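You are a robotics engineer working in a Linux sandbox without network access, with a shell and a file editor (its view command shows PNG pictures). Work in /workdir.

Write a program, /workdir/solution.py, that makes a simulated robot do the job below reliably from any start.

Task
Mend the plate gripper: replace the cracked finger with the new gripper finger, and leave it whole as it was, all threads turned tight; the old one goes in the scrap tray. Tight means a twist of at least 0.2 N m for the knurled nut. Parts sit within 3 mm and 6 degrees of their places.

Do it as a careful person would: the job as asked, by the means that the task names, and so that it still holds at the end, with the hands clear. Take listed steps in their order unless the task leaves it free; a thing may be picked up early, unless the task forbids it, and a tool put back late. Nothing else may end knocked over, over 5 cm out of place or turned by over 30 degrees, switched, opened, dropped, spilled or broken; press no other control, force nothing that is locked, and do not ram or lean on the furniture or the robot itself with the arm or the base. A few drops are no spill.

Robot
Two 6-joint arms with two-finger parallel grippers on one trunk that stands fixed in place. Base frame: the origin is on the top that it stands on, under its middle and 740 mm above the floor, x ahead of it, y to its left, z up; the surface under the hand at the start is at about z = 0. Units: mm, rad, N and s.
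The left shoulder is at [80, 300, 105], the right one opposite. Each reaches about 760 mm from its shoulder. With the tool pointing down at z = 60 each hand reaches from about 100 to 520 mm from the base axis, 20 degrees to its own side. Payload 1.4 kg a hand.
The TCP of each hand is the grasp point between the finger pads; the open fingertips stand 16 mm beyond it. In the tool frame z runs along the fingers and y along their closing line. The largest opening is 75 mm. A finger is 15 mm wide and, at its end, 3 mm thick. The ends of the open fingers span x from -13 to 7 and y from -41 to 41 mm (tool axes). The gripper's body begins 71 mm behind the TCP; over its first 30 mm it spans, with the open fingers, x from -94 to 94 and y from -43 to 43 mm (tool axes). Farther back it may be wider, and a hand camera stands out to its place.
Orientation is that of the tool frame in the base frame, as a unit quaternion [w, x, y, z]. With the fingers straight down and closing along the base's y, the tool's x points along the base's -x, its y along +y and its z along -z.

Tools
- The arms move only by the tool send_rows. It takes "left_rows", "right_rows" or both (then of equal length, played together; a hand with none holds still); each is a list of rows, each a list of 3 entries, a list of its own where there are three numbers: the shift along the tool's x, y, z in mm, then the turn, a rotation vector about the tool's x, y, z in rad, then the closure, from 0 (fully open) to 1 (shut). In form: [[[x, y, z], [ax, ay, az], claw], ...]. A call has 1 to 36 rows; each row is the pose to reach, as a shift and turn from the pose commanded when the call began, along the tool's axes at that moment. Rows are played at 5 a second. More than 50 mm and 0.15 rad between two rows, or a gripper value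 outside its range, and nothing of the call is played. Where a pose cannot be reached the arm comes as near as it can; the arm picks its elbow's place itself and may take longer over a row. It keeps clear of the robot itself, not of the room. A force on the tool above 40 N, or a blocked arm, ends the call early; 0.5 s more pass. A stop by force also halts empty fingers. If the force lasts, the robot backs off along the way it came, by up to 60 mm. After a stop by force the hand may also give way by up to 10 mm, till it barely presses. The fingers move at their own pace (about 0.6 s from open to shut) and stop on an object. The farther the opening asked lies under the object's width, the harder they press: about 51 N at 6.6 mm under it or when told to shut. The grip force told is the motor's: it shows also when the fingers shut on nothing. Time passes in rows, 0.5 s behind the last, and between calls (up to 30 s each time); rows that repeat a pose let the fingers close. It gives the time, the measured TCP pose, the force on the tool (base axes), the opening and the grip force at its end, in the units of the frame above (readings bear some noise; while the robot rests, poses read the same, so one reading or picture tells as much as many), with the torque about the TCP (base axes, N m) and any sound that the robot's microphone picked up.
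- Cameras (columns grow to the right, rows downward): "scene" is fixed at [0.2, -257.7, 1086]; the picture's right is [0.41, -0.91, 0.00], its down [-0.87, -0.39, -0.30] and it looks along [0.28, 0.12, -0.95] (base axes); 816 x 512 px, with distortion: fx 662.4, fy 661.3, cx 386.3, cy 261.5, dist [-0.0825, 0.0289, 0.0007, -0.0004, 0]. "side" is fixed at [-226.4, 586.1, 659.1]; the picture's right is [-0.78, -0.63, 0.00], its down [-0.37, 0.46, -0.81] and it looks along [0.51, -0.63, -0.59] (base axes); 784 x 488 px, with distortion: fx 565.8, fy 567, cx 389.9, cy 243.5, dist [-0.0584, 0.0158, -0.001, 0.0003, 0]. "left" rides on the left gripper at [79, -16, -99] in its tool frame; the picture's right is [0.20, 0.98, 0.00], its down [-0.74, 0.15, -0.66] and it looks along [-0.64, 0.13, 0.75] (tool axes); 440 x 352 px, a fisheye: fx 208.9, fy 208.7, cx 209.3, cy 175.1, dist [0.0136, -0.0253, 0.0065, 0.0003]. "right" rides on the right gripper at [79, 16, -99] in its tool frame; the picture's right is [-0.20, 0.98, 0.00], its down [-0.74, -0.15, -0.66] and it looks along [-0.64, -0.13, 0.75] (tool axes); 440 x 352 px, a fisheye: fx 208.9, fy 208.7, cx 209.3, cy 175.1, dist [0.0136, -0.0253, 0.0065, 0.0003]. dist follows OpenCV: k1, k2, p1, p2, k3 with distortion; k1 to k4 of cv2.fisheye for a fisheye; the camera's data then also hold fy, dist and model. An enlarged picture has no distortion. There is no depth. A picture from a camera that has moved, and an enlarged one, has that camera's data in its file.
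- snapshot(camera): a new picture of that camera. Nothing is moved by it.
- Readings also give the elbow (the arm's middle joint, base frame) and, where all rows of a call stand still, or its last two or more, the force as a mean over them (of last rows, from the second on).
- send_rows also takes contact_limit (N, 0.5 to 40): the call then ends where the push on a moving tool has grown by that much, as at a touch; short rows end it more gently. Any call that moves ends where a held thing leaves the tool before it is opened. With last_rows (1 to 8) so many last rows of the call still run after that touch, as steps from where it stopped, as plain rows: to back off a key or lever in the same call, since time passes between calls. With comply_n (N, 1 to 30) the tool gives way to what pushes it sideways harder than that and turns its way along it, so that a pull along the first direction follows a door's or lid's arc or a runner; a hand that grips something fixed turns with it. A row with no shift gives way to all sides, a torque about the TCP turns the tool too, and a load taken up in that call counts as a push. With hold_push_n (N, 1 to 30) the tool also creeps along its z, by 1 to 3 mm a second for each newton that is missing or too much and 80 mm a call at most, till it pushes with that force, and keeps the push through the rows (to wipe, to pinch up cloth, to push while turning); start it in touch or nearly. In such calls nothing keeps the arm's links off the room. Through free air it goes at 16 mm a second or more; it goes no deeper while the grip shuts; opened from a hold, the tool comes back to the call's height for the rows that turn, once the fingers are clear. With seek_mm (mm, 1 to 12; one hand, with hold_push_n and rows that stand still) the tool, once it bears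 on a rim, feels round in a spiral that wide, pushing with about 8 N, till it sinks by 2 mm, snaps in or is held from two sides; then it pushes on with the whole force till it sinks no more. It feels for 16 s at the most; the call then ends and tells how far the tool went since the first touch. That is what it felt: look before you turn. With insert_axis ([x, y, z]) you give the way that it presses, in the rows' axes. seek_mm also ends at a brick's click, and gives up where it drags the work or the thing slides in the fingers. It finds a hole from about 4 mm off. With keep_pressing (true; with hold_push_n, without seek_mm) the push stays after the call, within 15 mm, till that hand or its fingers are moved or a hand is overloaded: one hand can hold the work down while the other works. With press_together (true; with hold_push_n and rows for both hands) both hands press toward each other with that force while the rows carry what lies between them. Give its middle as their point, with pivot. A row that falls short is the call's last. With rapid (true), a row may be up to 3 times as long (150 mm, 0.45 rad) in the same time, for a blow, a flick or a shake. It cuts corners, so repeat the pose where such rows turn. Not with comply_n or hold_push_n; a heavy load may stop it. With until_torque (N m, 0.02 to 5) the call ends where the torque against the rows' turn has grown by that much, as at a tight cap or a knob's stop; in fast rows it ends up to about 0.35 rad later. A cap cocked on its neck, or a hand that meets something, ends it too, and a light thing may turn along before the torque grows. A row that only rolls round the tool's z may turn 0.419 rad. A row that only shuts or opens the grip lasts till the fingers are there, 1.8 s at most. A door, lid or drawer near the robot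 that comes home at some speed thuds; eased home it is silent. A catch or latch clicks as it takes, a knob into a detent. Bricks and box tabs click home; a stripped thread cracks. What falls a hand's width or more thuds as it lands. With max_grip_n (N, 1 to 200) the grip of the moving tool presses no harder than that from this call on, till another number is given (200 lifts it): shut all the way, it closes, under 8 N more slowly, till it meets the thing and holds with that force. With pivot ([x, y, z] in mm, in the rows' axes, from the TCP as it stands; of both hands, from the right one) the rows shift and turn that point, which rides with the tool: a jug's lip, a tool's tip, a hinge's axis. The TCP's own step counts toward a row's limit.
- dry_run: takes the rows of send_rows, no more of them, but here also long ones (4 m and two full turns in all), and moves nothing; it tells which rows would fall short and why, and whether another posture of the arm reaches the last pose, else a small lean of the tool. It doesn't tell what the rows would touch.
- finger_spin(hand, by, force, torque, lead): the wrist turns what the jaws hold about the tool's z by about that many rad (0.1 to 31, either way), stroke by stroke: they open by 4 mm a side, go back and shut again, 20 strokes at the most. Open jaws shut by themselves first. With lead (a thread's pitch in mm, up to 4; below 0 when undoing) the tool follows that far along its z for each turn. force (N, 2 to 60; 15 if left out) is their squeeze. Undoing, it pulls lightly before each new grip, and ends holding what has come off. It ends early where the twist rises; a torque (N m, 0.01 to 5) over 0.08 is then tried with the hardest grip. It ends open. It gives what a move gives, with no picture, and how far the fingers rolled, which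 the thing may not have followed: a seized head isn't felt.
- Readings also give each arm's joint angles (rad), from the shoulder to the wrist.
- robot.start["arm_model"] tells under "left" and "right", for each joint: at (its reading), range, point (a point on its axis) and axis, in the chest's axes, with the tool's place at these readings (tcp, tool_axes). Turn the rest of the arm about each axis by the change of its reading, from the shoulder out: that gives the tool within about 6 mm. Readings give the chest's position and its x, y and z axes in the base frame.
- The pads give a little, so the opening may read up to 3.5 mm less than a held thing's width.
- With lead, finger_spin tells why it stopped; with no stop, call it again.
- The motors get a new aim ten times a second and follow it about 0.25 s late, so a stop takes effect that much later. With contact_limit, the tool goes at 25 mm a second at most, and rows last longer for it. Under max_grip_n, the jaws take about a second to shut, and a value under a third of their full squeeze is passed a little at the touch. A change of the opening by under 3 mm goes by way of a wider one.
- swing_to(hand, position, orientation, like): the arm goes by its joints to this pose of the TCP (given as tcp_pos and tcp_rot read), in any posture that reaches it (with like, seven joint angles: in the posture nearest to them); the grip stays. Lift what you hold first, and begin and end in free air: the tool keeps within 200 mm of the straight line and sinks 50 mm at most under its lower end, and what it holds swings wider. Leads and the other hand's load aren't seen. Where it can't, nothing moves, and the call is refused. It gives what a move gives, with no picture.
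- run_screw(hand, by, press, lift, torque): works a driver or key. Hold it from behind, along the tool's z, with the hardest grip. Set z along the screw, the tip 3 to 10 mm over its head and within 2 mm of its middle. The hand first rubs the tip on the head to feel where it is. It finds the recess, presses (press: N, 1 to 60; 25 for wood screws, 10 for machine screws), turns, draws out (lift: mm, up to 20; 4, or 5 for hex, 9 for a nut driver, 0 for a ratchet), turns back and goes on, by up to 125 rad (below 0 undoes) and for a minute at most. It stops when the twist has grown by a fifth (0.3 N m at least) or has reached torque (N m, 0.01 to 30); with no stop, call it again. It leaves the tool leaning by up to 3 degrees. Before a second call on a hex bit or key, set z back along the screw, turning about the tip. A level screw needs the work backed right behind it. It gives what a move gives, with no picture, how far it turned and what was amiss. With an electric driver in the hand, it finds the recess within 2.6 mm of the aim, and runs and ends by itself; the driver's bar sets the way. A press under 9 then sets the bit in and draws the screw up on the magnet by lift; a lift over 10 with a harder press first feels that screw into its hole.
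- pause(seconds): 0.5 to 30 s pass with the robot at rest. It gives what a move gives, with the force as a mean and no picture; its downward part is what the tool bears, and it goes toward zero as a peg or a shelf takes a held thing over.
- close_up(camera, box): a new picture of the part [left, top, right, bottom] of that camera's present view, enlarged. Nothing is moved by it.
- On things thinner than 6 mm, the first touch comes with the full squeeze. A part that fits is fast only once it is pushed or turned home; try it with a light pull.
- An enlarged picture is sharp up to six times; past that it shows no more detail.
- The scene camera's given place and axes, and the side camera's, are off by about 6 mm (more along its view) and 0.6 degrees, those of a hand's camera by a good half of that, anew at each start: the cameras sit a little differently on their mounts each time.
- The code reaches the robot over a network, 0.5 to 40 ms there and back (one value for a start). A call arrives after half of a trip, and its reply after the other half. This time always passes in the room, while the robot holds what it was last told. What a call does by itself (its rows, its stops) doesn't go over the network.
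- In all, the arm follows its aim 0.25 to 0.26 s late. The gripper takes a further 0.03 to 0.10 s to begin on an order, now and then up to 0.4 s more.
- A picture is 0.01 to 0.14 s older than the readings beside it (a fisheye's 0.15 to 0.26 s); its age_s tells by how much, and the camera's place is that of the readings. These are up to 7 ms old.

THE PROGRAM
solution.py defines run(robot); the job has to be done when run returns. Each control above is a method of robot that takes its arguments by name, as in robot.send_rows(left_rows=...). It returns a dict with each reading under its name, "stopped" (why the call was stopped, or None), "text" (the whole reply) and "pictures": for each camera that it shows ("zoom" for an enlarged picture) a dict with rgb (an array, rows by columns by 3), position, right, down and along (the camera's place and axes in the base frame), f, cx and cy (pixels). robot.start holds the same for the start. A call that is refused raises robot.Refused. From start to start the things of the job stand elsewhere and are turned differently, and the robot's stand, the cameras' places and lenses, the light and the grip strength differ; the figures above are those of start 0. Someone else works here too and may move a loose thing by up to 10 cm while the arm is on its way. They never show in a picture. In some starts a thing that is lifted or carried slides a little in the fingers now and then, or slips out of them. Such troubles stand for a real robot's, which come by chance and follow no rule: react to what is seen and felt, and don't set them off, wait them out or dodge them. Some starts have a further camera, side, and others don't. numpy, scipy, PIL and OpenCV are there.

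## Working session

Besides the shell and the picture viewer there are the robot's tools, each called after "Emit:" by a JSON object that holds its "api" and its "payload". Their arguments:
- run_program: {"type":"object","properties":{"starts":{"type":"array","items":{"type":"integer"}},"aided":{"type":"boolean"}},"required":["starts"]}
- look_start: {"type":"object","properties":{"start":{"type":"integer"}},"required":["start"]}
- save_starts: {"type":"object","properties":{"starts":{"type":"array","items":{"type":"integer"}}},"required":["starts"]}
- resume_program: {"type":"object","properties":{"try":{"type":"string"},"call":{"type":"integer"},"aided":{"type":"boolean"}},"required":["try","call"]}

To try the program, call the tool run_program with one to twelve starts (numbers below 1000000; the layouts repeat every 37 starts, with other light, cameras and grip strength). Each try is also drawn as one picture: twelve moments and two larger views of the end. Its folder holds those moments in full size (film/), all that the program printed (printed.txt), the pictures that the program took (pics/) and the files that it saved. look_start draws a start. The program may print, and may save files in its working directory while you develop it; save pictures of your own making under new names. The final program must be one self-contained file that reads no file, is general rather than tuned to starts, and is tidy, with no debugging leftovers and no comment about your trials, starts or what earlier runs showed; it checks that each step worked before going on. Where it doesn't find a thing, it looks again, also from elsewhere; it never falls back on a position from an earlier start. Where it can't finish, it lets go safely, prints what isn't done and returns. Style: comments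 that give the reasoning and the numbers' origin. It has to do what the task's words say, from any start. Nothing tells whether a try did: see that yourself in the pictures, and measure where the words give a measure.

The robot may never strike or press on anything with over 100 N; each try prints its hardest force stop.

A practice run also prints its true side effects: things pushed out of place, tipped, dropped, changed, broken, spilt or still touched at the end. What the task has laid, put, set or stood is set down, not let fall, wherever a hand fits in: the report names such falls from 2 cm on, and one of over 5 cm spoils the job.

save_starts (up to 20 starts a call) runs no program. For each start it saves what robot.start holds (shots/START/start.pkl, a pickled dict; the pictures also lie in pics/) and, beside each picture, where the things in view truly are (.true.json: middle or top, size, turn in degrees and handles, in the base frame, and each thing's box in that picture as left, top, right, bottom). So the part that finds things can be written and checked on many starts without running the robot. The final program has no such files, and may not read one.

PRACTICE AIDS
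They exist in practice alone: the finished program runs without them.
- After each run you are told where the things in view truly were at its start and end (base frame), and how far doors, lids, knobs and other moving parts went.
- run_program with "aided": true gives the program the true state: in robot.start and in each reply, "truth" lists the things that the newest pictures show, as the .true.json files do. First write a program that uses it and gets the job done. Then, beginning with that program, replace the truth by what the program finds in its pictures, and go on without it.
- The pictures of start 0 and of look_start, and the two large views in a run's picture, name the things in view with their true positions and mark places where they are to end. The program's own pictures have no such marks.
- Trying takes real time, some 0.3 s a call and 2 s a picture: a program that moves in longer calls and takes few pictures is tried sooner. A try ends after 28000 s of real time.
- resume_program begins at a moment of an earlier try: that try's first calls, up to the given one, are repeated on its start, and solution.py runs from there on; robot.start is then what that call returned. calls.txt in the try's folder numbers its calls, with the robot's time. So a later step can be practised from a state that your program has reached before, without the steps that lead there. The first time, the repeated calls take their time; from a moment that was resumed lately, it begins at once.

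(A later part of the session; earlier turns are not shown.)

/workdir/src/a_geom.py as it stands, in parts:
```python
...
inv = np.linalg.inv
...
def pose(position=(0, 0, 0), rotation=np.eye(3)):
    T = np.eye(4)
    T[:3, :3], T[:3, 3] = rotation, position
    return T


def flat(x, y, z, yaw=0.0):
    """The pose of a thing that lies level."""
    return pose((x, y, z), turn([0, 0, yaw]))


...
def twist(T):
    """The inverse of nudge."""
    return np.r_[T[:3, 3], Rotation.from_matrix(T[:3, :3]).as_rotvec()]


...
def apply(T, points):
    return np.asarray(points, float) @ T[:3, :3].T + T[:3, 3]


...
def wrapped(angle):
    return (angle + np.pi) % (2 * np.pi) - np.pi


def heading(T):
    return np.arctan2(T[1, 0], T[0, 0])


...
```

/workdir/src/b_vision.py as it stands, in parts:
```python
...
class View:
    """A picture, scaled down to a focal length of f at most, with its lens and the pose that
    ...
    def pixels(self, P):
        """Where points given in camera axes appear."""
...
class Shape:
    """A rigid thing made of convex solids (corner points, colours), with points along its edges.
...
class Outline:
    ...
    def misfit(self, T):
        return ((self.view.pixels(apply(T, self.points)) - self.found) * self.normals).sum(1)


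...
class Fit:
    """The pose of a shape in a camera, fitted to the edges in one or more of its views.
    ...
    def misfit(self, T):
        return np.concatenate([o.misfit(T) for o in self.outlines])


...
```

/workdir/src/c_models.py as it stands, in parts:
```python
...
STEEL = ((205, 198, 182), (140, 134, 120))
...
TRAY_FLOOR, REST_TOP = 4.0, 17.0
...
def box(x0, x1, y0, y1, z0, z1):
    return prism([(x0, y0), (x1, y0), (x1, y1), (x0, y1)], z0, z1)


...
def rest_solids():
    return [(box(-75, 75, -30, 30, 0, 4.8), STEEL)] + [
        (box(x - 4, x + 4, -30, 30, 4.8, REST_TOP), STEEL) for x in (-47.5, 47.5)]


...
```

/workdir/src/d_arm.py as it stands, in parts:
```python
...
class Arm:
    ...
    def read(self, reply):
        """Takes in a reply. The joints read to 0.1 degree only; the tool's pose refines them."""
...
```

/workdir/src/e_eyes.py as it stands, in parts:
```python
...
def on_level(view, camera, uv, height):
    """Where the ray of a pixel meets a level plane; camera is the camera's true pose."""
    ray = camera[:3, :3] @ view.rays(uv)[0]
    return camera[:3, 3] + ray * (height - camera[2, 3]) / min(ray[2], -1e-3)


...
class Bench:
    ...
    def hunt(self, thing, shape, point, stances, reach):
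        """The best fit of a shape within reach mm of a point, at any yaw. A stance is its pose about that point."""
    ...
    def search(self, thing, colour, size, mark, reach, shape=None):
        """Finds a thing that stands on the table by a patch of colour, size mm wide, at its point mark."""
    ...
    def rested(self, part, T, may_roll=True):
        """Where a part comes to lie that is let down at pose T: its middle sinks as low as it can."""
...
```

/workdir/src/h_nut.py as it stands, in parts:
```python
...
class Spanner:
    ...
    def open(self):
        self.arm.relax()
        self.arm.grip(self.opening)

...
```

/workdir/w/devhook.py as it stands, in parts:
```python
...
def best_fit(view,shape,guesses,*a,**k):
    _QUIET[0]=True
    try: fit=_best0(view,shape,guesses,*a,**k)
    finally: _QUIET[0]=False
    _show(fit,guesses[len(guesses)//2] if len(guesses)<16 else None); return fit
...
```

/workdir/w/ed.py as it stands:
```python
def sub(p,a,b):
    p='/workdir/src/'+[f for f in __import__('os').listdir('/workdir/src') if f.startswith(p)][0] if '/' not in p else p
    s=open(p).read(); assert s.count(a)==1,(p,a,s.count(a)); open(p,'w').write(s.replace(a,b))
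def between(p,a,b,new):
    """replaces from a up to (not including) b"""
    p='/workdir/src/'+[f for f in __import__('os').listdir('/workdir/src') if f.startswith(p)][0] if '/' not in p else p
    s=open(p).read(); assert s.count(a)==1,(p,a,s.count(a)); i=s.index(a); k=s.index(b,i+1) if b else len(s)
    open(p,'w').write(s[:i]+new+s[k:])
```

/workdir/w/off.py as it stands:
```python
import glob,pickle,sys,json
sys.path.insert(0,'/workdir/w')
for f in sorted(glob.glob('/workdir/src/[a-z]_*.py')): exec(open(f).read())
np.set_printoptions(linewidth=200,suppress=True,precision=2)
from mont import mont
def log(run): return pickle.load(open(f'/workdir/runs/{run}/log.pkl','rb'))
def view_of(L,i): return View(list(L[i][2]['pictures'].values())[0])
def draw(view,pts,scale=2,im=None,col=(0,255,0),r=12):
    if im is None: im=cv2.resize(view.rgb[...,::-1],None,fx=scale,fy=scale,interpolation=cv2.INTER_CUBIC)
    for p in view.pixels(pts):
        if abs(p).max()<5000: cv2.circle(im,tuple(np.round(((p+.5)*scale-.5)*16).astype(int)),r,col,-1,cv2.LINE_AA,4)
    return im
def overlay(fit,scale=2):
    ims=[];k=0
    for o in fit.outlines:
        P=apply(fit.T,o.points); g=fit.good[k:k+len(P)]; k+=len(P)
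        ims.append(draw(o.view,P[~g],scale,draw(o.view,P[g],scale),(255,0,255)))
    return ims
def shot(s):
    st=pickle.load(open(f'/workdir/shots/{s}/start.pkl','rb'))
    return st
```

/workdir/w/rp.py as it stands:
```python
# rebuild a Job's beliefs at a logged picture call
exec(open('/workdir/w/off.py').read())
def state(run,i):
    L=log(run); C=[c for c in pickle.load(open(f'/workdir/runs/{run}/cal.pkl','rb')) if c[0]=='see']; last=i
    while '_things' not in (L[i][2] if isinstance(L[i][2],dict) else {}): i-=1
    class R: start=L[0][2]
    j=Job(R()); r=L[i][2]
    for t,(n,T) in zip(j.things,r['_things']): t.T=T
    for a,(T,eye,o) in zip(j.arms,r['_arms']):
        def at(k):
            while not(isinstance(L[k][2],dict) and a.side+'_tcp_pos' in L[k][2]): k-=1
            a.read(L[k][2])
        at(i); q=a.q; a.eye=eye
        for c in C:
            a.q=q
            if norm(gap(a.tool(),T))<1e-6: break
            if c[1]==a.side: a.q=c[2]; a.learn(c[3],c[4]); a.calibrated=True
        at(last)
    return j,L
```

View /workdir/w/o.png

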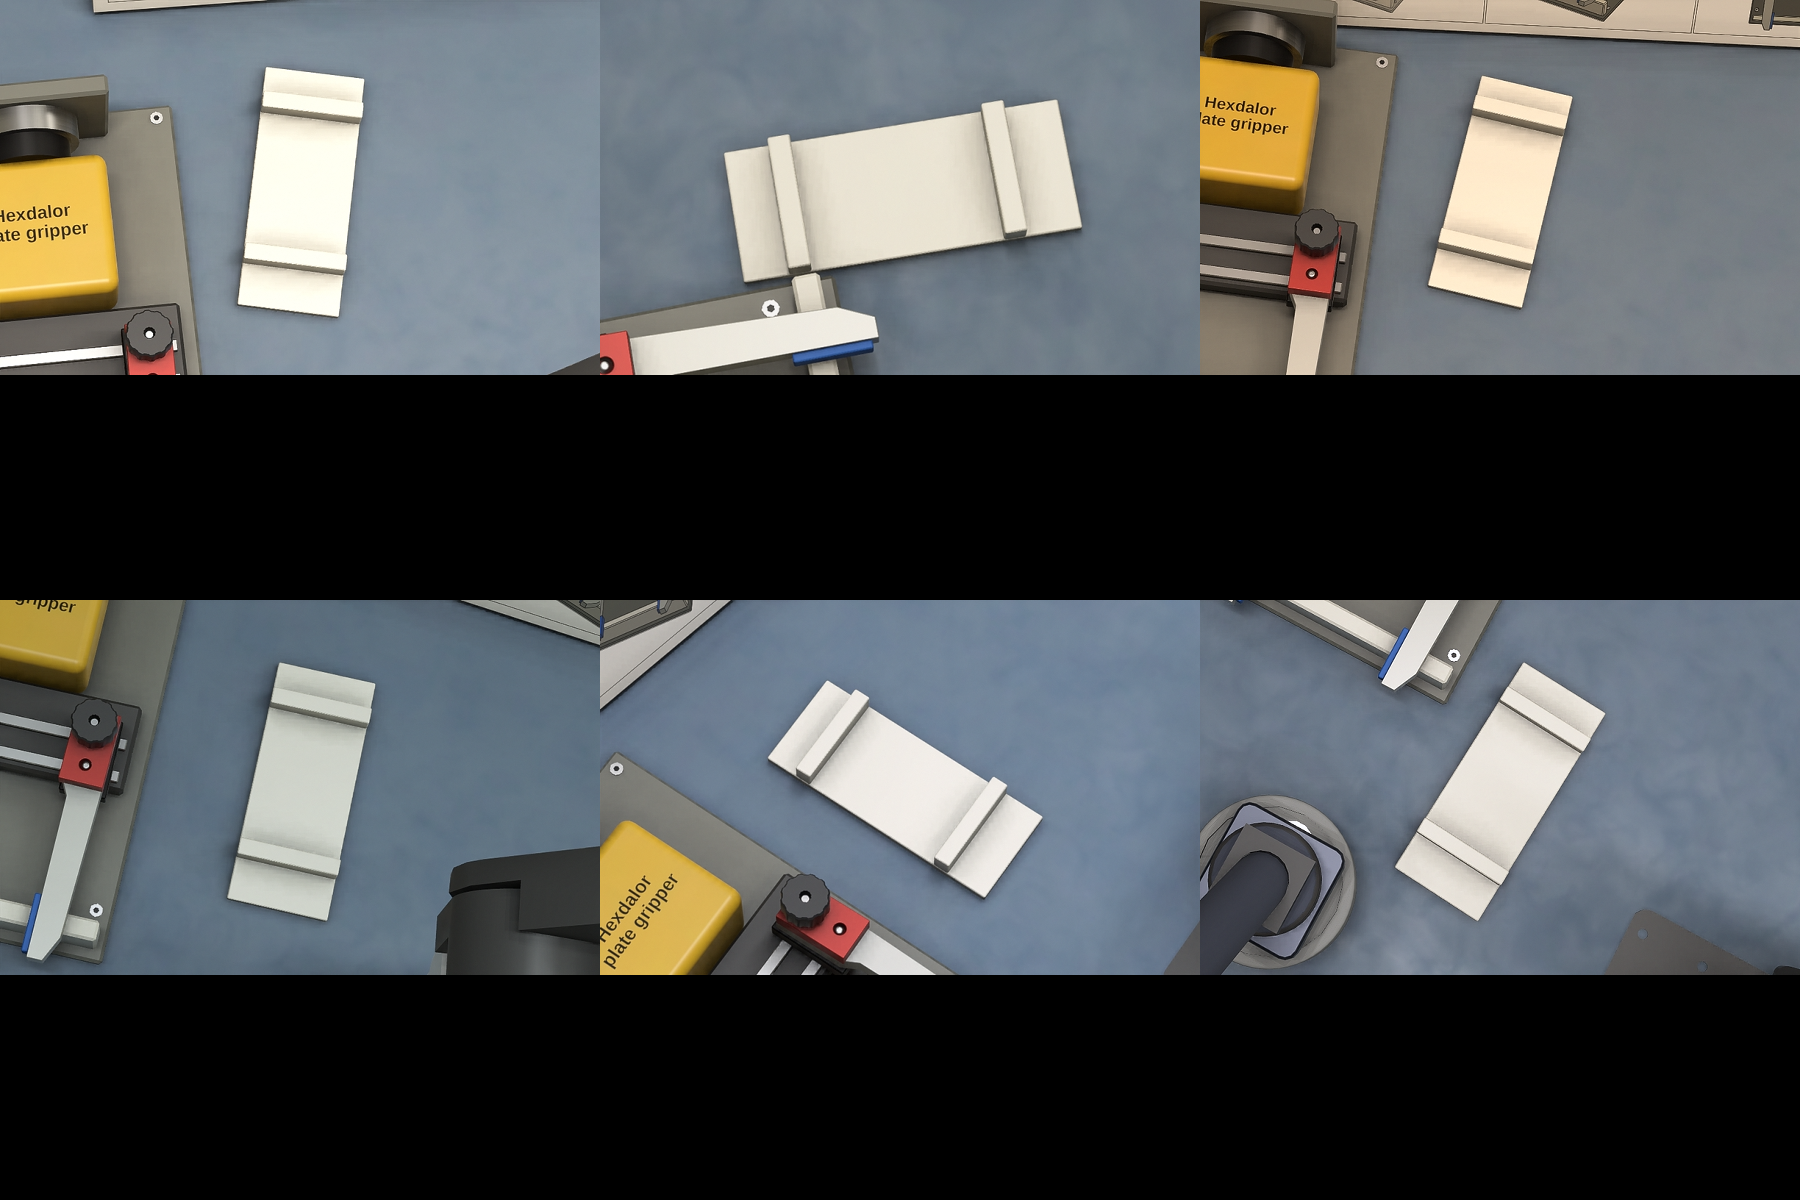

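```bash
cd /workdir && cat > w/t44.py <<'EOF'
exec(open('/workdir/w/rp.py').read())
import re
data=[]
for d in sorted(glob.glob('/workdir/runs/040_start*')):
    run=d.split('/')[-1]
    ls=[l for l in open(d+'/trace.txt') if 'confirm spares rest' in l]
    if not ls: continue
    i=int(re.search(r'\[(\d+)\]',ls[-1])[1]); L=log(run); r=L[i][2]
    T=dict(r['_things'])['spares rest']; p=list(r['pictures'].values())[0]
    cam=View(p).pose; Tc=inv(cam)@T
    v=View(p,Tc[2,3]/0.67)
    sh=Shape(rest_solids(),3)
    f=best_fit(v,sh,[Tc@flat(0,0,0,a) for a in (-0.02,0,0.02)],Tc,30,[20,20,10,.01,.01,.2],[],cam[2,:3])
    print(run,round(f.share,2),f.count); data.append((v,f.T,cam[2,:3]))
def solids(p):
    hl,hw,t,x,w,top,rw=p
    return [(box(-hl,hl,-hw,hw,0,t),STEEL)]+[(box(s*x-w,s*x+w,-rw,rw,t,top),STEEL) for s in(-1,1)]
def score(p):
    sh=Shape(solids(p),3); out=[]
    for v,T,up in data:
        f=Fit([v],sh,T,T,[5,5,3,.01,.01,.05],T,[],up); r=f.misfit(f.T); found=np.concatenate([o.weight for o in f.outlines])>0
        out.append((f.share,np.mean(found/(1+(r/0.5)**2))))
    return np.array(out)
p=np.array([75,30,4.8,47.5,4,17,30.]); best=score(p); print(best.mean(0))
for step in (1,0.5):
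  for k in (2,3,4,0,1,5):
    for s in (step,-step):
        while True:
            q=p.copy(); q[k]+=s
            if k==1: q[6]=q[1]
            sc=score(q)
            if sc[:,1].mean()>best[:,1].mean()+0.002: p,best=q,sc; print(p,best.mean(0),flush=True)
            else: break
print(best[:,0])
EOF
time python3 w/t44.py
```

```text
040_start39 0.9 180
040_start40 0.59 140
040_start43 0.68 175
040_start48 0.88 140
040_start55 0.8 133
040_start58 0.65 129
040_start59 0.86 227
040_start64 0.77 189
040_start65 0.78 117
040_start72 0.81 133
040_start73 0.72 171
[0.78 0.7 ]
[75.  30.   4.8 47.5  3.  17.  30. ] [0.88 0.72]
[75.  30.   4.8 47.5  2.  17.  30. ] [0.9  0.78]
[75.  30.   4.8 47.5  2.  16.  30. ] [0.89 0.79]
[75.  30.   5.3 47.5  2.  16.  30. ] [0.9 0.8]
[0.9  0.78 0.93 1.   0.84 0.94 0.96 0.85 0.87 0.93 0.95]
real	0m17.225s
user	0m15.675s
sys	0m0.756s
```

```bash
cd /workdir && sed -i '/^p=np.array/,$d' w/t44.py && cat > w/t45.py <<'EOF'
exec(open('/workdir/w/t44.py').read())
rows=[]
for p in ([75,30,4.8,47.5,4,17,30.],[75,30,5.3,47.5,2,16,30.]):
    sh=Shape(solids(p),3); ims=[]
    for v,T,up in [data[i] for i in (1,2,5)]:
        f=Fit([v],sh,T,T,[5,5,3,.01,.01,.05],T,[],up); im=overlay(f,3)[0]
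        c=((v.pixels(f.T[:3,3])+.5)*3).astype(int); im=cv2.copyMakeBorder(im,400,400,400,400,0)
        ims.append(im[c[1]+60:c[1]+740,c[0]+70:c[0]+730])
    rows.append(np.hstack(ims))
cv2.imwrite('/workdir/w/o.png',np.vstack(rows))
EOF
python3 w/t45.py >/dev/null
```

```text
(no output)
```

View /workdir/w/o.png

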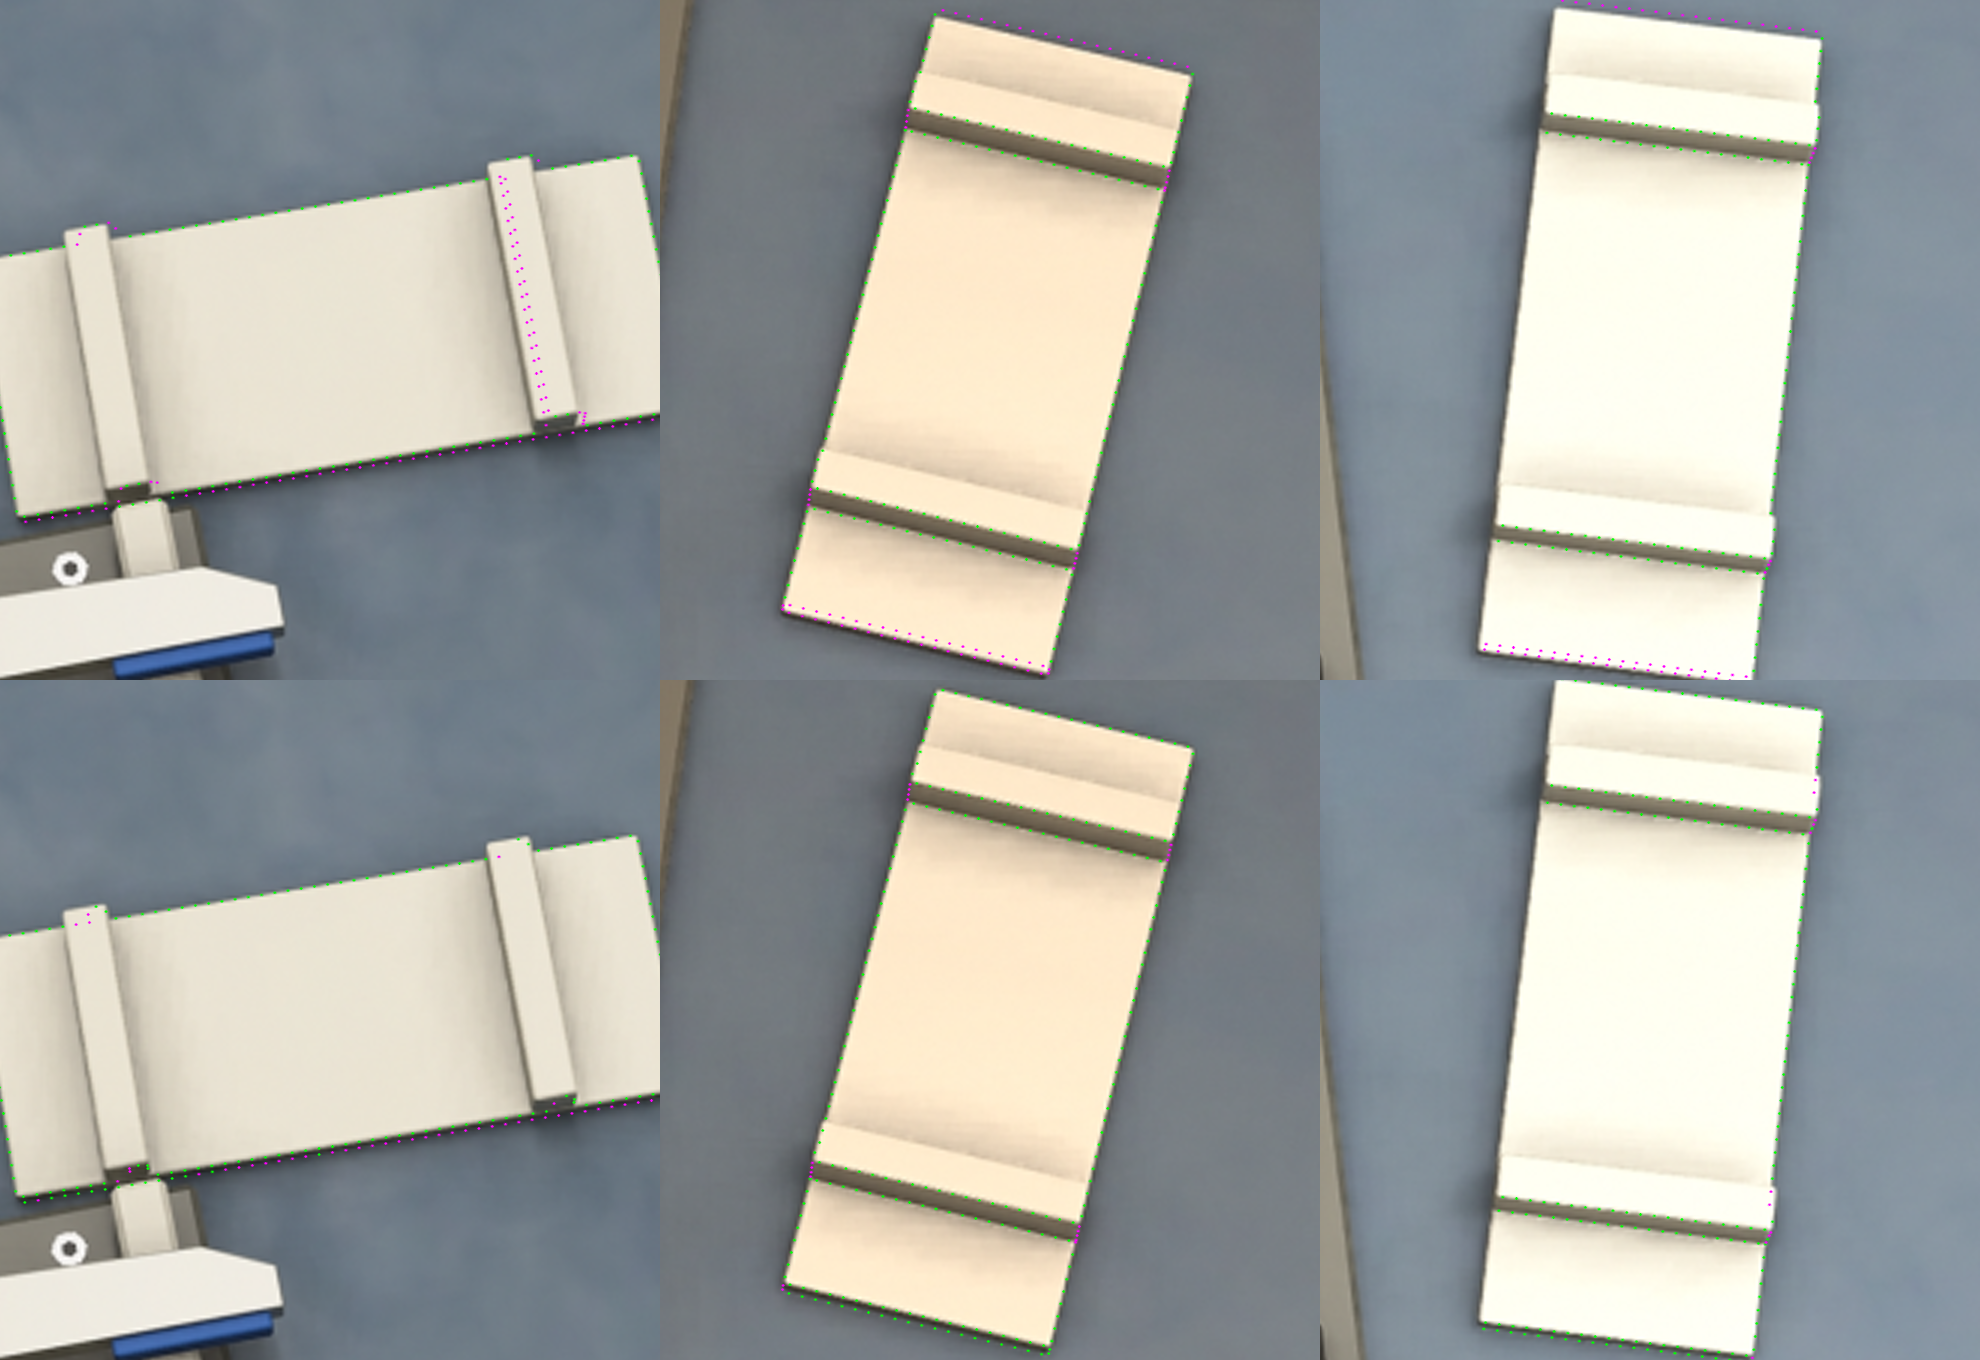

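```bash
cd /workdir && cat > w/t46.py <<'EOF'
exec(open('/workdir/w/rp.py').read())
import re
data=[]
for d in sorted(glob.glob('/workdir/runs/040_start*')):
    run=d.split('/')[-1]
    ls=[l for l in open(d+'/trace.txt') if 'confirm spares rest' in l]
    if not ls: continue
    i=int(re.search(r'\[(\d+)\]',ls[-1])[1]); L=log(run); r=L[i][2]
    T=dict(r['_things'])['spares rest']; p=list(r['pictures'].values())[0]
    y=np.radians([t for t in r['truth'] if t['name']=='spares rest'][0]['yaw']+90)
    if abs(wrapped(heading(T)-y))>1.5: T=T@flat(0,0,0,np.pi)
    cam=View(p).pose; Tc=inv(cam)@T
    v=View(p,Tc[2,3]/0.4)
    sh=Shape(rest_solids()[:1],3)
    f=best_fit(v,sh,[Tc@flat(0,0,0,a) for a in (-0.02,0,0.02)],Tc,30,[20,20,10,.01,.01,.2],[],cam[2,:3])
    data.append((v,f.T,cam[2,:3]))
# rectify at the rails' top and at the plate's top; plot profile
rows=[]
for v,T,up in data:
    xs=np.arange(-85,85,0.125); ys=np.arange(-6,6,0.25)
    X,Y=np.meshgrid(xs,ys); im=[]
    for z in (17,):
        uv=v.pixels(apply(T,np.stack([X,Y,0*X+z],-1))).astype(np.float32)
        im.append(cv2.remap(v.rgb[...,::-1],uv[...,0],uv[...,1],cv2.INTER_CUBIC))
    rows.append(np.vstack(im+[np.zeros((4,len(xs),3),np.uint8)]))
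im=np.vstack(rows).copy()
for x in range(-80,81,5):
    c=int((x+85)*8); cv2.line(im,(c,0),(c,im.shape[0]),(0,0,255) if x%10==0 else (255,0,0),1) if 35<abs(x)<60 else None; cv2.putText(im,str(x),(c-10,12),0,0.4,(0,0,0))
cv2.imwrite('/workdir/w/o.png',im)
EOF
python3 w/t46.py
```

```text
Traceback (most recent call last):
  File "/workdir/w/t46.py", line 10, in <module>
    y=np.radians([t for t in r['truth'] if t['name']=='spares rest'][0]['yaw']+90)
                 ~~~~~~~~~~~~~~~~~~~~~~~~~~~~~~~~~~~~~~~~~~~~~~~~~~~^^^
IndexError: list index out of range
```

View /workdir/w/o.png

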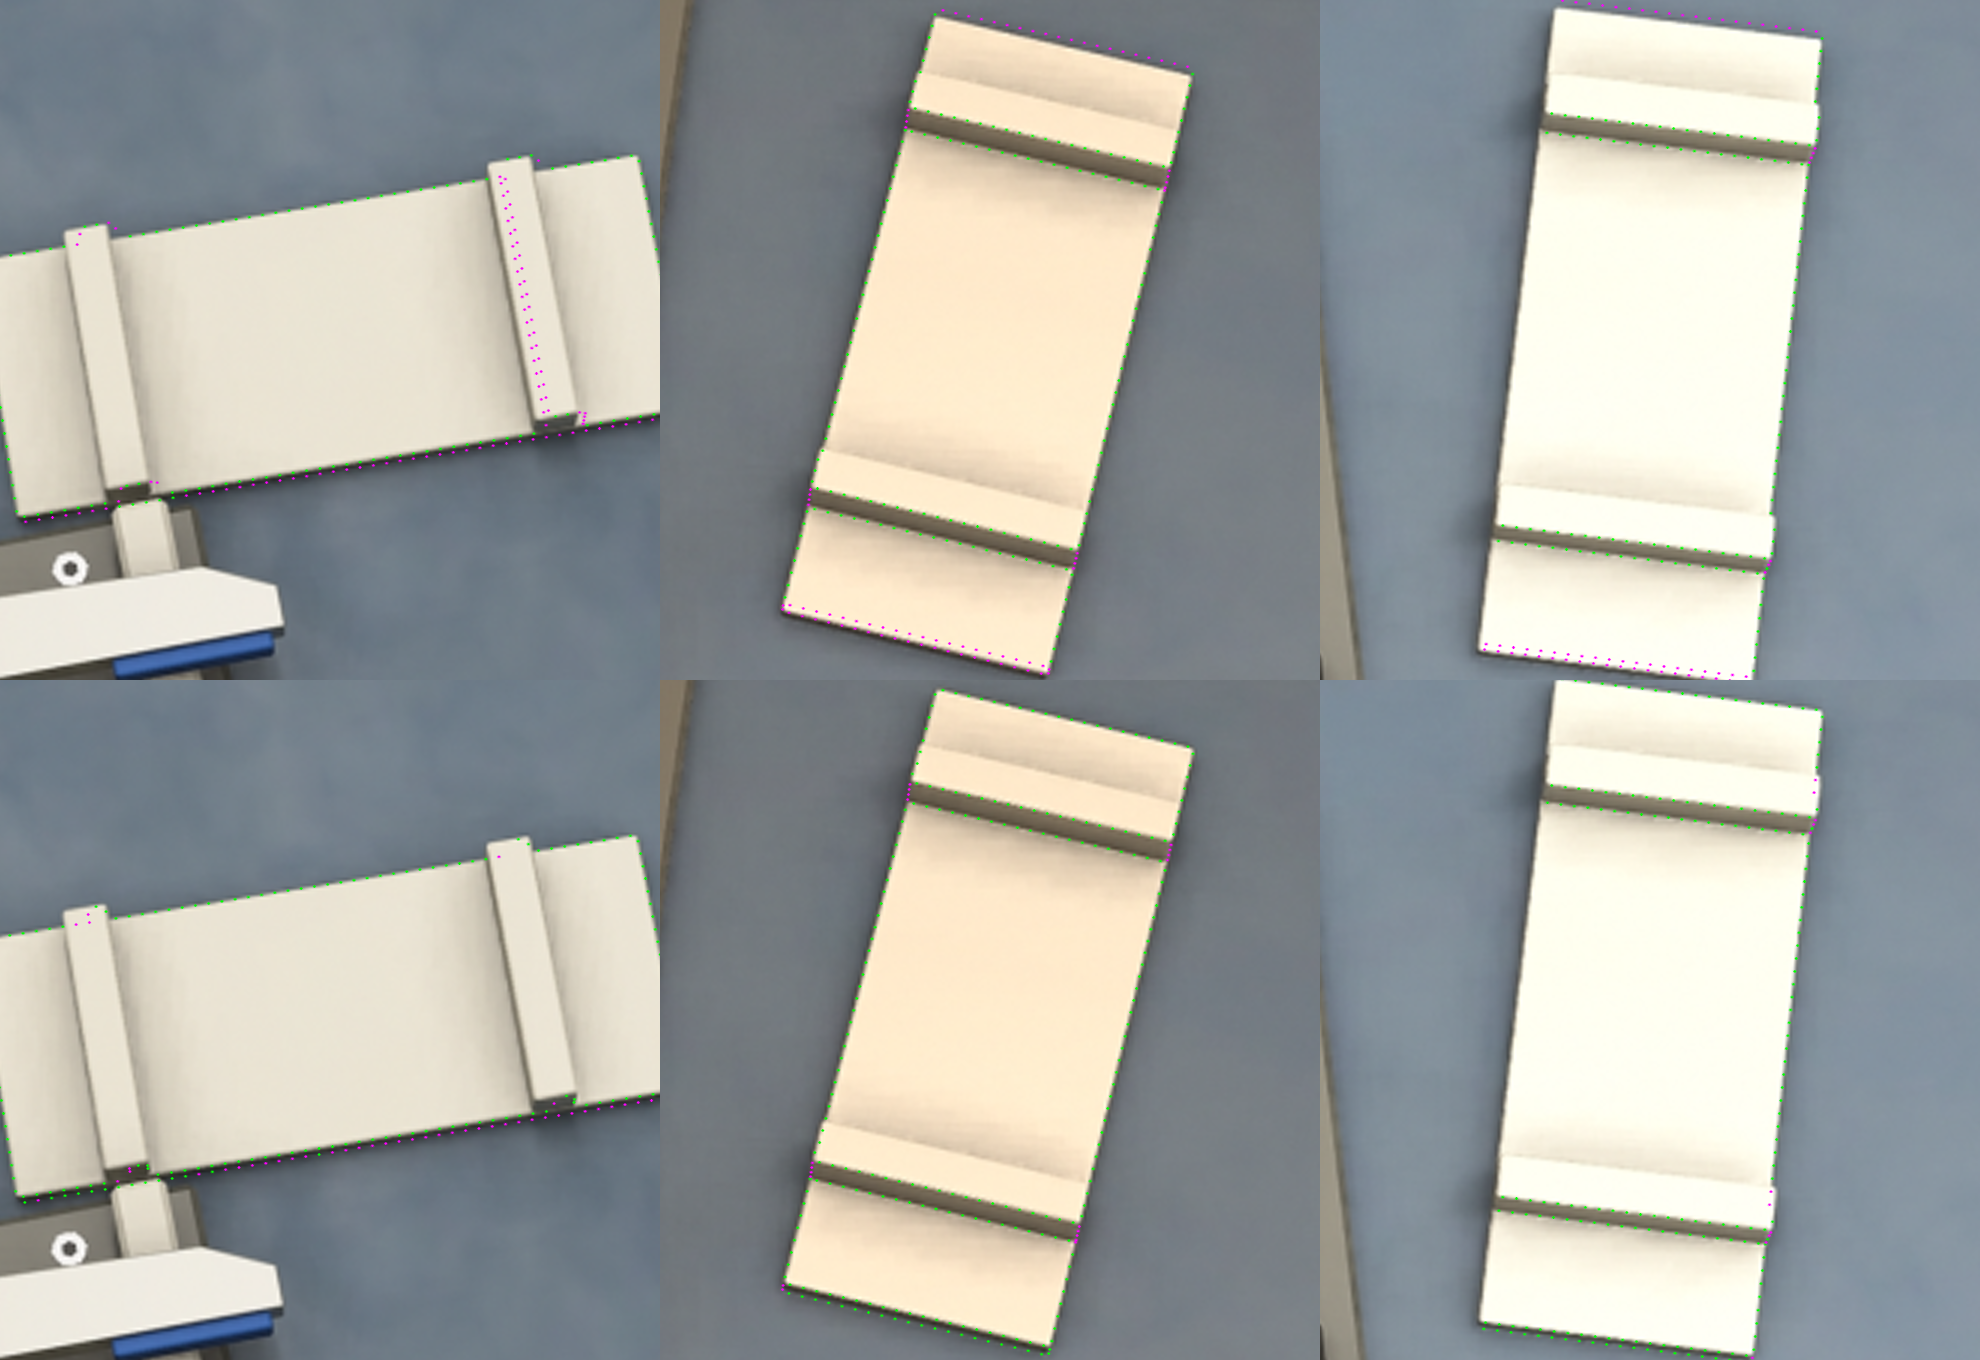

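```bash
cd /workdir && sed -i "s/for t in r\['truth'\] if/for x in L if isinstance(x[2],dict) for t in x[2].get('truth',[]) if/" w/t46.py && rm w/o.png && python3 w/t46.py
```

```text
(no output)
```

View /workdir/w/o.png

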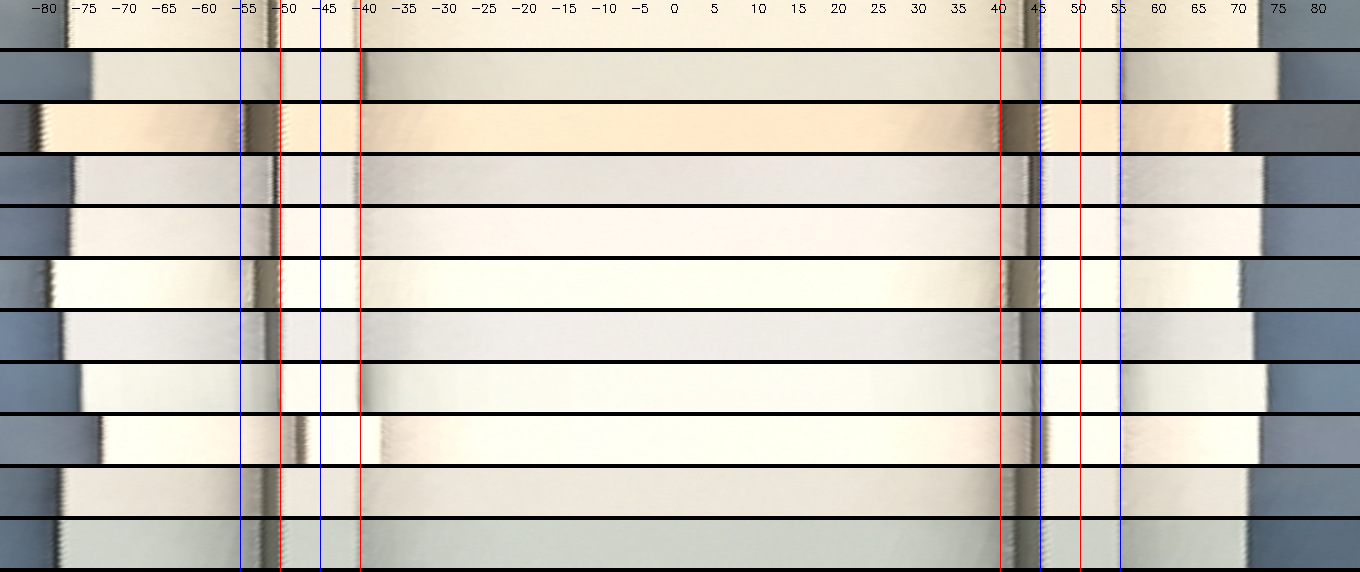

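```bash
cd /workdir && cp -r src w/src_bak5 && python3 - <<'EOF'
exec(open('w/ed.py').read())
sub('c_','''    return [(box(-75, 75, -30, 30, 0, 4.8), STEEL)] + [
        (box(x - 4, x + 4, -30, 30, 4.8, REST_TOP), STEEL) for x in (-47.5, 47.5)]''','''    return [(box(-75, 75, -30, 30, 0, 5), STEEL)] + [(box(x, x + 10, -30, 30, 5, REST_TOP), STEEL) for x in (-50, 45)]''')
EOF
cat > w/t47.py <<'EOF'
exec(open('/workdir/w/rp.py').read())
import re,os
class Fake:
    def __init__(s,r): s.r=r
    def close_up(s,**k): return s.r
for d in sorted(glob.glob('/workdir/runs/040_start*')+glob.glob('/workdir/runs/041_start*')+glob.glob('/workdir/runs/03[4-9]_start*'))[int(sys.argv[1])::2]:
    run=d.split('/')[-1]
    if not os.path.exists(d+'/trace.txt'): continue
    tr=open(d+'/trace.txt').read().split('\n'); out=''
    ls=[l for l in tr if 'hunt spares rest' in l][:3]; fs=[l for l in tr if 'hunt new finger' in l][:1]
    j=None
    for l in ls:
        i=int(re.search(r'\[(\d+)\]',l)[1])
        if j is None: j,L=state(run,i)
        j.robot=Fake(L[i][2]); v=view_of(L,i); h,w=v.rgb.shape[:2]
        point=on_level(v,j.overhead,[w/2,h/2],5)
        f=j.hunt(j.rest,j.rest.shape,point,[pose((0,0,-5))],45)
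        out+=' %s->%s'%(l.split()[5],f and '%.2f/%d'%(f.share,f.count))
        if f and f.share>0.45: j.rest.T=j.rested(j.rest,j.overhead@f.T)
    if fs and j.rest.T is not None:
        i=int(re.search(r'\[(\d+)\]',fs[0])[1]); j.robot=Fake(L[i][2])
        f=j.hunt(j.new,j.new.shape,j.rest.T[:3,3]+[0,0,REST_TOP],j.new.stances[:1],10)
        o=twist(inv(j.rest.T)@j.overhead@f.T)
        out+=' | finger %s->%.2f/%d %s'%(fs[0].split()[5],f.share,f.count,o[[0,1,2,5]].round(2))
    print(run,out,flush=True)
EOF
(python3 w/t47.py 0 > w/o1.txt 2>&1 &  python3 w/t47.py 1 > w/o2.txt 2>&1; wait); sort w/o1.txt w/o2.txt
```

```text
                                     ^^^
    o=twist(inv(j.rest.T)@j.overhead@f.T)
  File "/workdir/w/t47.py", line 23, in <module>
034_start1  0.51/108->0.71/139 | finger 0.87/159->0.75/137 [59.13 -0.33 16.75 -0.  ]
034_start2  0.27/68->0.27/68 0.16/47->0.26/66 0.15/45->0.22/42
034_start21  0.61/103->0.69/117 | finger 0.68/204->0.63/191 [59.91 -0.14 16.14 -0.  ]
034_start22  0.72/192->0.70/182 | finger 0.50/152->0.82/252 [59.7   0.1  16.33 -0.  ]
034_start24  0.51/100->0.76/149 0.32/38->0.25/43 0.22/22->0.26/43 | finger 0.86/185->0.81/175 [60.03 -0.36 16.9  -0.01]
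034_start28  0.65/107->0.68/112 | finger 0.72/225->0.72/219 [60.33  0.43 15.83  0.  ]
034_start3  0.67/96->0.85/122 | finger 0.70/181->0.69/173 [59.95 -0.25 15.88 -0.01]
034_start36  0.51/105->0.70/146 0.05/11->0.05/8 | finger 0.88/158->0.91/163 [60.52  0.1  18.14 -0.  ]
034_start4  0.70/88->0.77/98 | finger 0.74/224->0.67/197 [60.22 -0.63 16.38 -0.  ]
034_start6  0.51/100->0.68/130 | finger 0.89/156->0.86/153 [61.08 -0.16 17.17 -0.  ]
035_start2  0.64/99->0.72/109 | finger 0.92/170->0.88/151 [60.72  0.12 17.06 -0.  ]
035_start21  0.62/105->0.69/117 | finger 0.67/203->0.63/191 [59.9  -0.15 16.14 -0.  ]
035_start28  0.65/107->0.68/112 | finger 0.72/225->0.72/219 [60.33  0.44 15.82  0.  ]
035_start4  0.67/84->0.79/100 | finger 0.72/210->0.65/193 [60.21 -0.61 16.4  -0.  ]
036_start1  0.51/109->0.71/139 0.13/20->0.17/25 | finger 0.87/158->0.73/133 [59.13 -0.32 16.74 -0.  ]
036_start21  0.62/105->0.69/117 | finger 0.67/203->0.63/191 [59.9  -0.15 16.14 -0.  ]
036_start4  0.67/85->0.79/100 | finger 0.72/210->0.67/198 [60.21 -0.64 16.37 -0.  ]
037_start2  0.64/99->0.72/109 | finger 0.92/169->0.88/151 [60.68  0.13 17.14 -0.  ]
037_start28  0.65/107->0.68/112 | finger 0.71/223->0.72/219 [60.33  0.44 15.82  0.  ]
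037_start4  0.69/87->0.79/100 | finger 0.72/209->0.66/195 [60.21 -0.62 16.38 -0.  ]
038_start11  0.63/106->0.68/115 | finger 0.69/207->0.70/216 [60.81 -0.45 16.43 -0.  ]
038_start2  0.64/99->0.72/109 | finger 0.93/171->0.90/154 [60.63  0.14 17.32 -0.  ]
038_start21  0.61/104->0.69/117 | finger 0.68/205->0.63/191 [59.92 -0.15 16.13 -0.  ]
038_start22  0.73/193->0.70/182 | finger 0.50/152->0.82/253 [59.69  0.11 16.33 -0.  ]
038_start4  0.70/88->0.77/98 | finger 0.73/216->0.67/197 [60.22 -0.64 16.37 -0.  ]
038_start6  0.51/100->0.68/130 0.13/21->0.14/22 | finger 0.89/157->0.86/153 [61.08 -0.16 17.14 -0.  ]
039_start2  0.64/99->0.72/109 | finger 0.91/168->0.87/150 [60.72  0.12 17.05 -0.  ]
039_start22  0.73/193->0.70/183 | finger 0.49/151->0.82/253 [59.71  0.09 16.31 -0.  ]
039_start4  0.71/89->0.77/98 | finger 0.74/223->0.67/197 [60.22 -0.63 16.37 -0.  ]
040_start39  0.79/158->0.81/158 | finger 0.93/165->0.96/159 [59.74 -0.27 17.19  0.  ]
040_start40  0.64/147->0.75/174 | finger 0.75/229->0.82/250 [59.93 -0.33 16.34 -0.  ]
040_start43  0.58/148->0.78/197 0.26/43->0.27/43 | finger 0.91/202->0.91/201 [59.68 -0.49 17.27 -0.  ]
040_start48  0.82/132->0.85/132 | finger 0.95/229->0.92/161 [59.75  0.34 16.43 -0.  ]
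040_start55  0.64/107->0.61/102 | finger 0.72/214->0.77/243 [60.42 -0.04 16.99  0.  ]
040_start59  0.73/193->0.81/213 | finger 0.76/234->0.77/238 [60.04 -0.28 16.48 -0.  ]
040_start64  0.75/187->0.79/193 | finger 0.52/159->0.48/146 [59.98 -0.31 16.65  0.03]
040_start72  0.62/103->0.71/115 | finger 0.70/188->0.71/196 [60.48 -0.63 16.64 -0.01]
041_start3  0.67/97->0.83/120 | finger 0.70/181->0.67/162 [60.03 -0.31 15.76 -0.01]
041_start59  0.73/193->0.81/212 | finger 0.76/234->0.77/238 [60.04 -0.28 16.48 -0.  ]
AttributeError: 'NoneType' object has no attribute 'T'
Traceback (most recent call last):
```

```bash
cd /workdir && sed -i "s/        o=twist(inv(j.rest.T)@j.overhead@f.T)/        if f is None: print(run,out,'finger none',fs); continue\n        o=twist(inv(j.rest.T)@j.overhead@f.T)/; s/^for d in sorted(.*/for d in sorted(sum([glob.glob('\/workdir\/runs\/'+a) for a in sys.argv[1:]],[])):/" w/t47.py && python3 w/t47.py 040_start58 040_start61 040_start65 040_start73 041_start58; head -20 runs/040_start58/trace.txt | cut -c1-150; head -12 runs/040_start64/trace.txt | cut -c1-150
```

```text
040_start58  0.51/101->0.57/112 0.30/11->0.45/49 0.09/9->0.10/10 finger none ['   fit010 [21] hunt new finger 0.87/156 d [0. 0. 0.] [0. 0. 0.]']
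040_start61  0.50/103->0.74/149 0.17/28->0.24/39 0.18/30->0.32/53
040_start65  0.77/149->0.47/69 | finger 0.96/151->0.90/149 [59.88  0.54 16.41  0.  ]
040_start73  0.52/100->0.74/172 | finger 0.95/179->0.86/165 [61.46 -0.22 16.46 -0.  ]
041_start58  0.51/101->0.57/112 0.27/10->0.25/27 0.12/12->0.11/11 | finger 0.87/156->0.80/145 [62.24  0.28 16.46 -0.  ]
> survey  t=0
   fit001 [6] hunt plate gripper 0.82/443 d [0. 0. 0.] [0. 0. 0.]
   fit002 [8] hunt leaflet 0.97/38 d [0. 0. 0.] [0. 0. 0.]
   fit003 [9] hunt leaflet 0.97/37 d [0. 0. 0.] [0. 0. 0.]
   fit004 [10] hunt leaflet 0.56/14 d [0. 0. 0.] [0. 0. 0.]
   fit005 [14] hunt leaflet 1.00/54 d [0. 0. 0.] [0. 0. 0.]
   fit006 [16] hunt scrap tray 0.71/280 d [0. 0. 0.] [0. 0. 0.]
   fit007 [18] hunt spares rest 0.51/101 d [0. 0. 0.] [0. 0. 0.]
   fit008 [19] hunt spares rest 0.30/11 d [0. 0. 0.] [0. 0. 0.]
   fit009 [20] hunt spares rest 0.09/9 d [0. 0. 0.] [0. 0. 0.]
   fit010 [21] hunt new finger 0.87/156 d [0. 0. 0.] [0. 0. 0.]
> undo_nut  t=74.0
  widest_stroke right: [-1.3  2.6]
  widest_stroke left: [0 0]
   fit011 [23] calibrate_eye  0.99/136 d [ 0.7 -2.1 -1. ] [ 0.1 -0.   0.1]
   fit012 [26] locate  0.67/463 d [-10.6  12.8   1. ] [ 2.  -0.  -4.6]
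   fit013 [30] locate  0.62/368 d [1.5 3.8 1.2] [ 0.2 -0.1 -0. ]
   fit014 [34] locate  0.77/399 d [ 1.8 -1.2 -1.3] [-1.2 -0.1 -0. ]
   fit015 [37] locate  0.76/427 d [ 0.2 -0.   0.2] [-0.4 -0.1  0. ]
   fit016 [37] measure knurled nut 0.69/70 d [ 0.  -0.   0.3] [0.1 0.7 0.4]
> survey  t=0
   fit001 [6] hunt plate gripper 0.83/480 d [0. 0. 0.] [0. 0. 0.]
   fit002 [8] hunt leaflet 0.98/110 d [0. 0. 0.] [0. 0. 0.]
   fit003 [12] hunt scrap tray 0.86/339 d [0. 0. 0.] [0. 0. 0.]
   fit004 [14] hunt spares rest 0.75/187 d [0. 0. 0.] [0. 0. 0.]
   fit005 [15] hunt new finger 0.52/159 d [0. 0. 0.] [0. 0. 0.]
> undo_nut  t=36.2
  widest_stroke left: [-1.5  1.1]
  widest_stroke right: [-1.   2.8]
   fit006 [17] calibrate_eye  0.94/118 d [-2.9  2.4 -0.1] [ 0.4  0.  -0.4]
   fit007 [20] locate  0.74/520 d [-8.7  4.5  5.4] [ 4.  -1.5 -3.1]
   fit008 [24] locate  0.62/380 d [ 0.4  8.5 -0.1] [-0.3  0.1  0.7]
```

```bash
cd /workdir && cat > w/t48.py <<'EOF'
exec(open('/workdir/w/rp.py').read())
class Fake:
    def __init__(s,r): s.r=r
    def close_up(s,**k): return s.r
ims=[]
for run,i in (('040_start65',14),('040_start58',18),('040_start64',14)):
    j,L=state(run,i); j.robot=Fake(L[i][2]); v=view_of(L,i); h,w=v.rgb.shape[:2]
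    f=j.hunt(j.rest,j.rest.shape,on_level(v,j.overhead,[w/2,h/2],5),[pose((0,0,-5))],45); j.rest.T=j.rested(j.rest,j.overhead@f.T)
    print(f.share,f.count,f.outlines[0].view.rgb.shape)
    if run[-2:]=='64':
        j.robot=Fake(L[i+1][2]); f=j.hunt(j.new,j.new.shape,j.rest.T[:3,3]+[0,0,REST_TOP],j.new.stances[:1],10); print(f.share,f.count)
    im=overlay(f,2.5)[0]; v=f.outlines[0].view
    c=((v.pixels(apply(f.T,f.outlines[0].points).mean(0))+.5)*2.5).astype(int); im=cv2.copyMakeBorder(im,400,400,400,400,0)
    ims.append(im[c[1]+60:c[1]+740,c[0]+70:c[0]+730])
cv2.imwrite('/workdir/w/o.png',np.hstack(ims))
EOF
grep -m1 "hunt spares" runs/040_start65/trace.txt; python3 w/t48.py
```

```text
   fit004 [14] hunt spares rest 0.77/149 d [0. 0. 0.] [0. 0. 0.]
0.46621621621621623 69 (399, 639, 3)
0.5714285714285714 112 (409, 654, 3)
0.7909836065573771 193 (385, 615, 3)
0.48344370860927155 146
```

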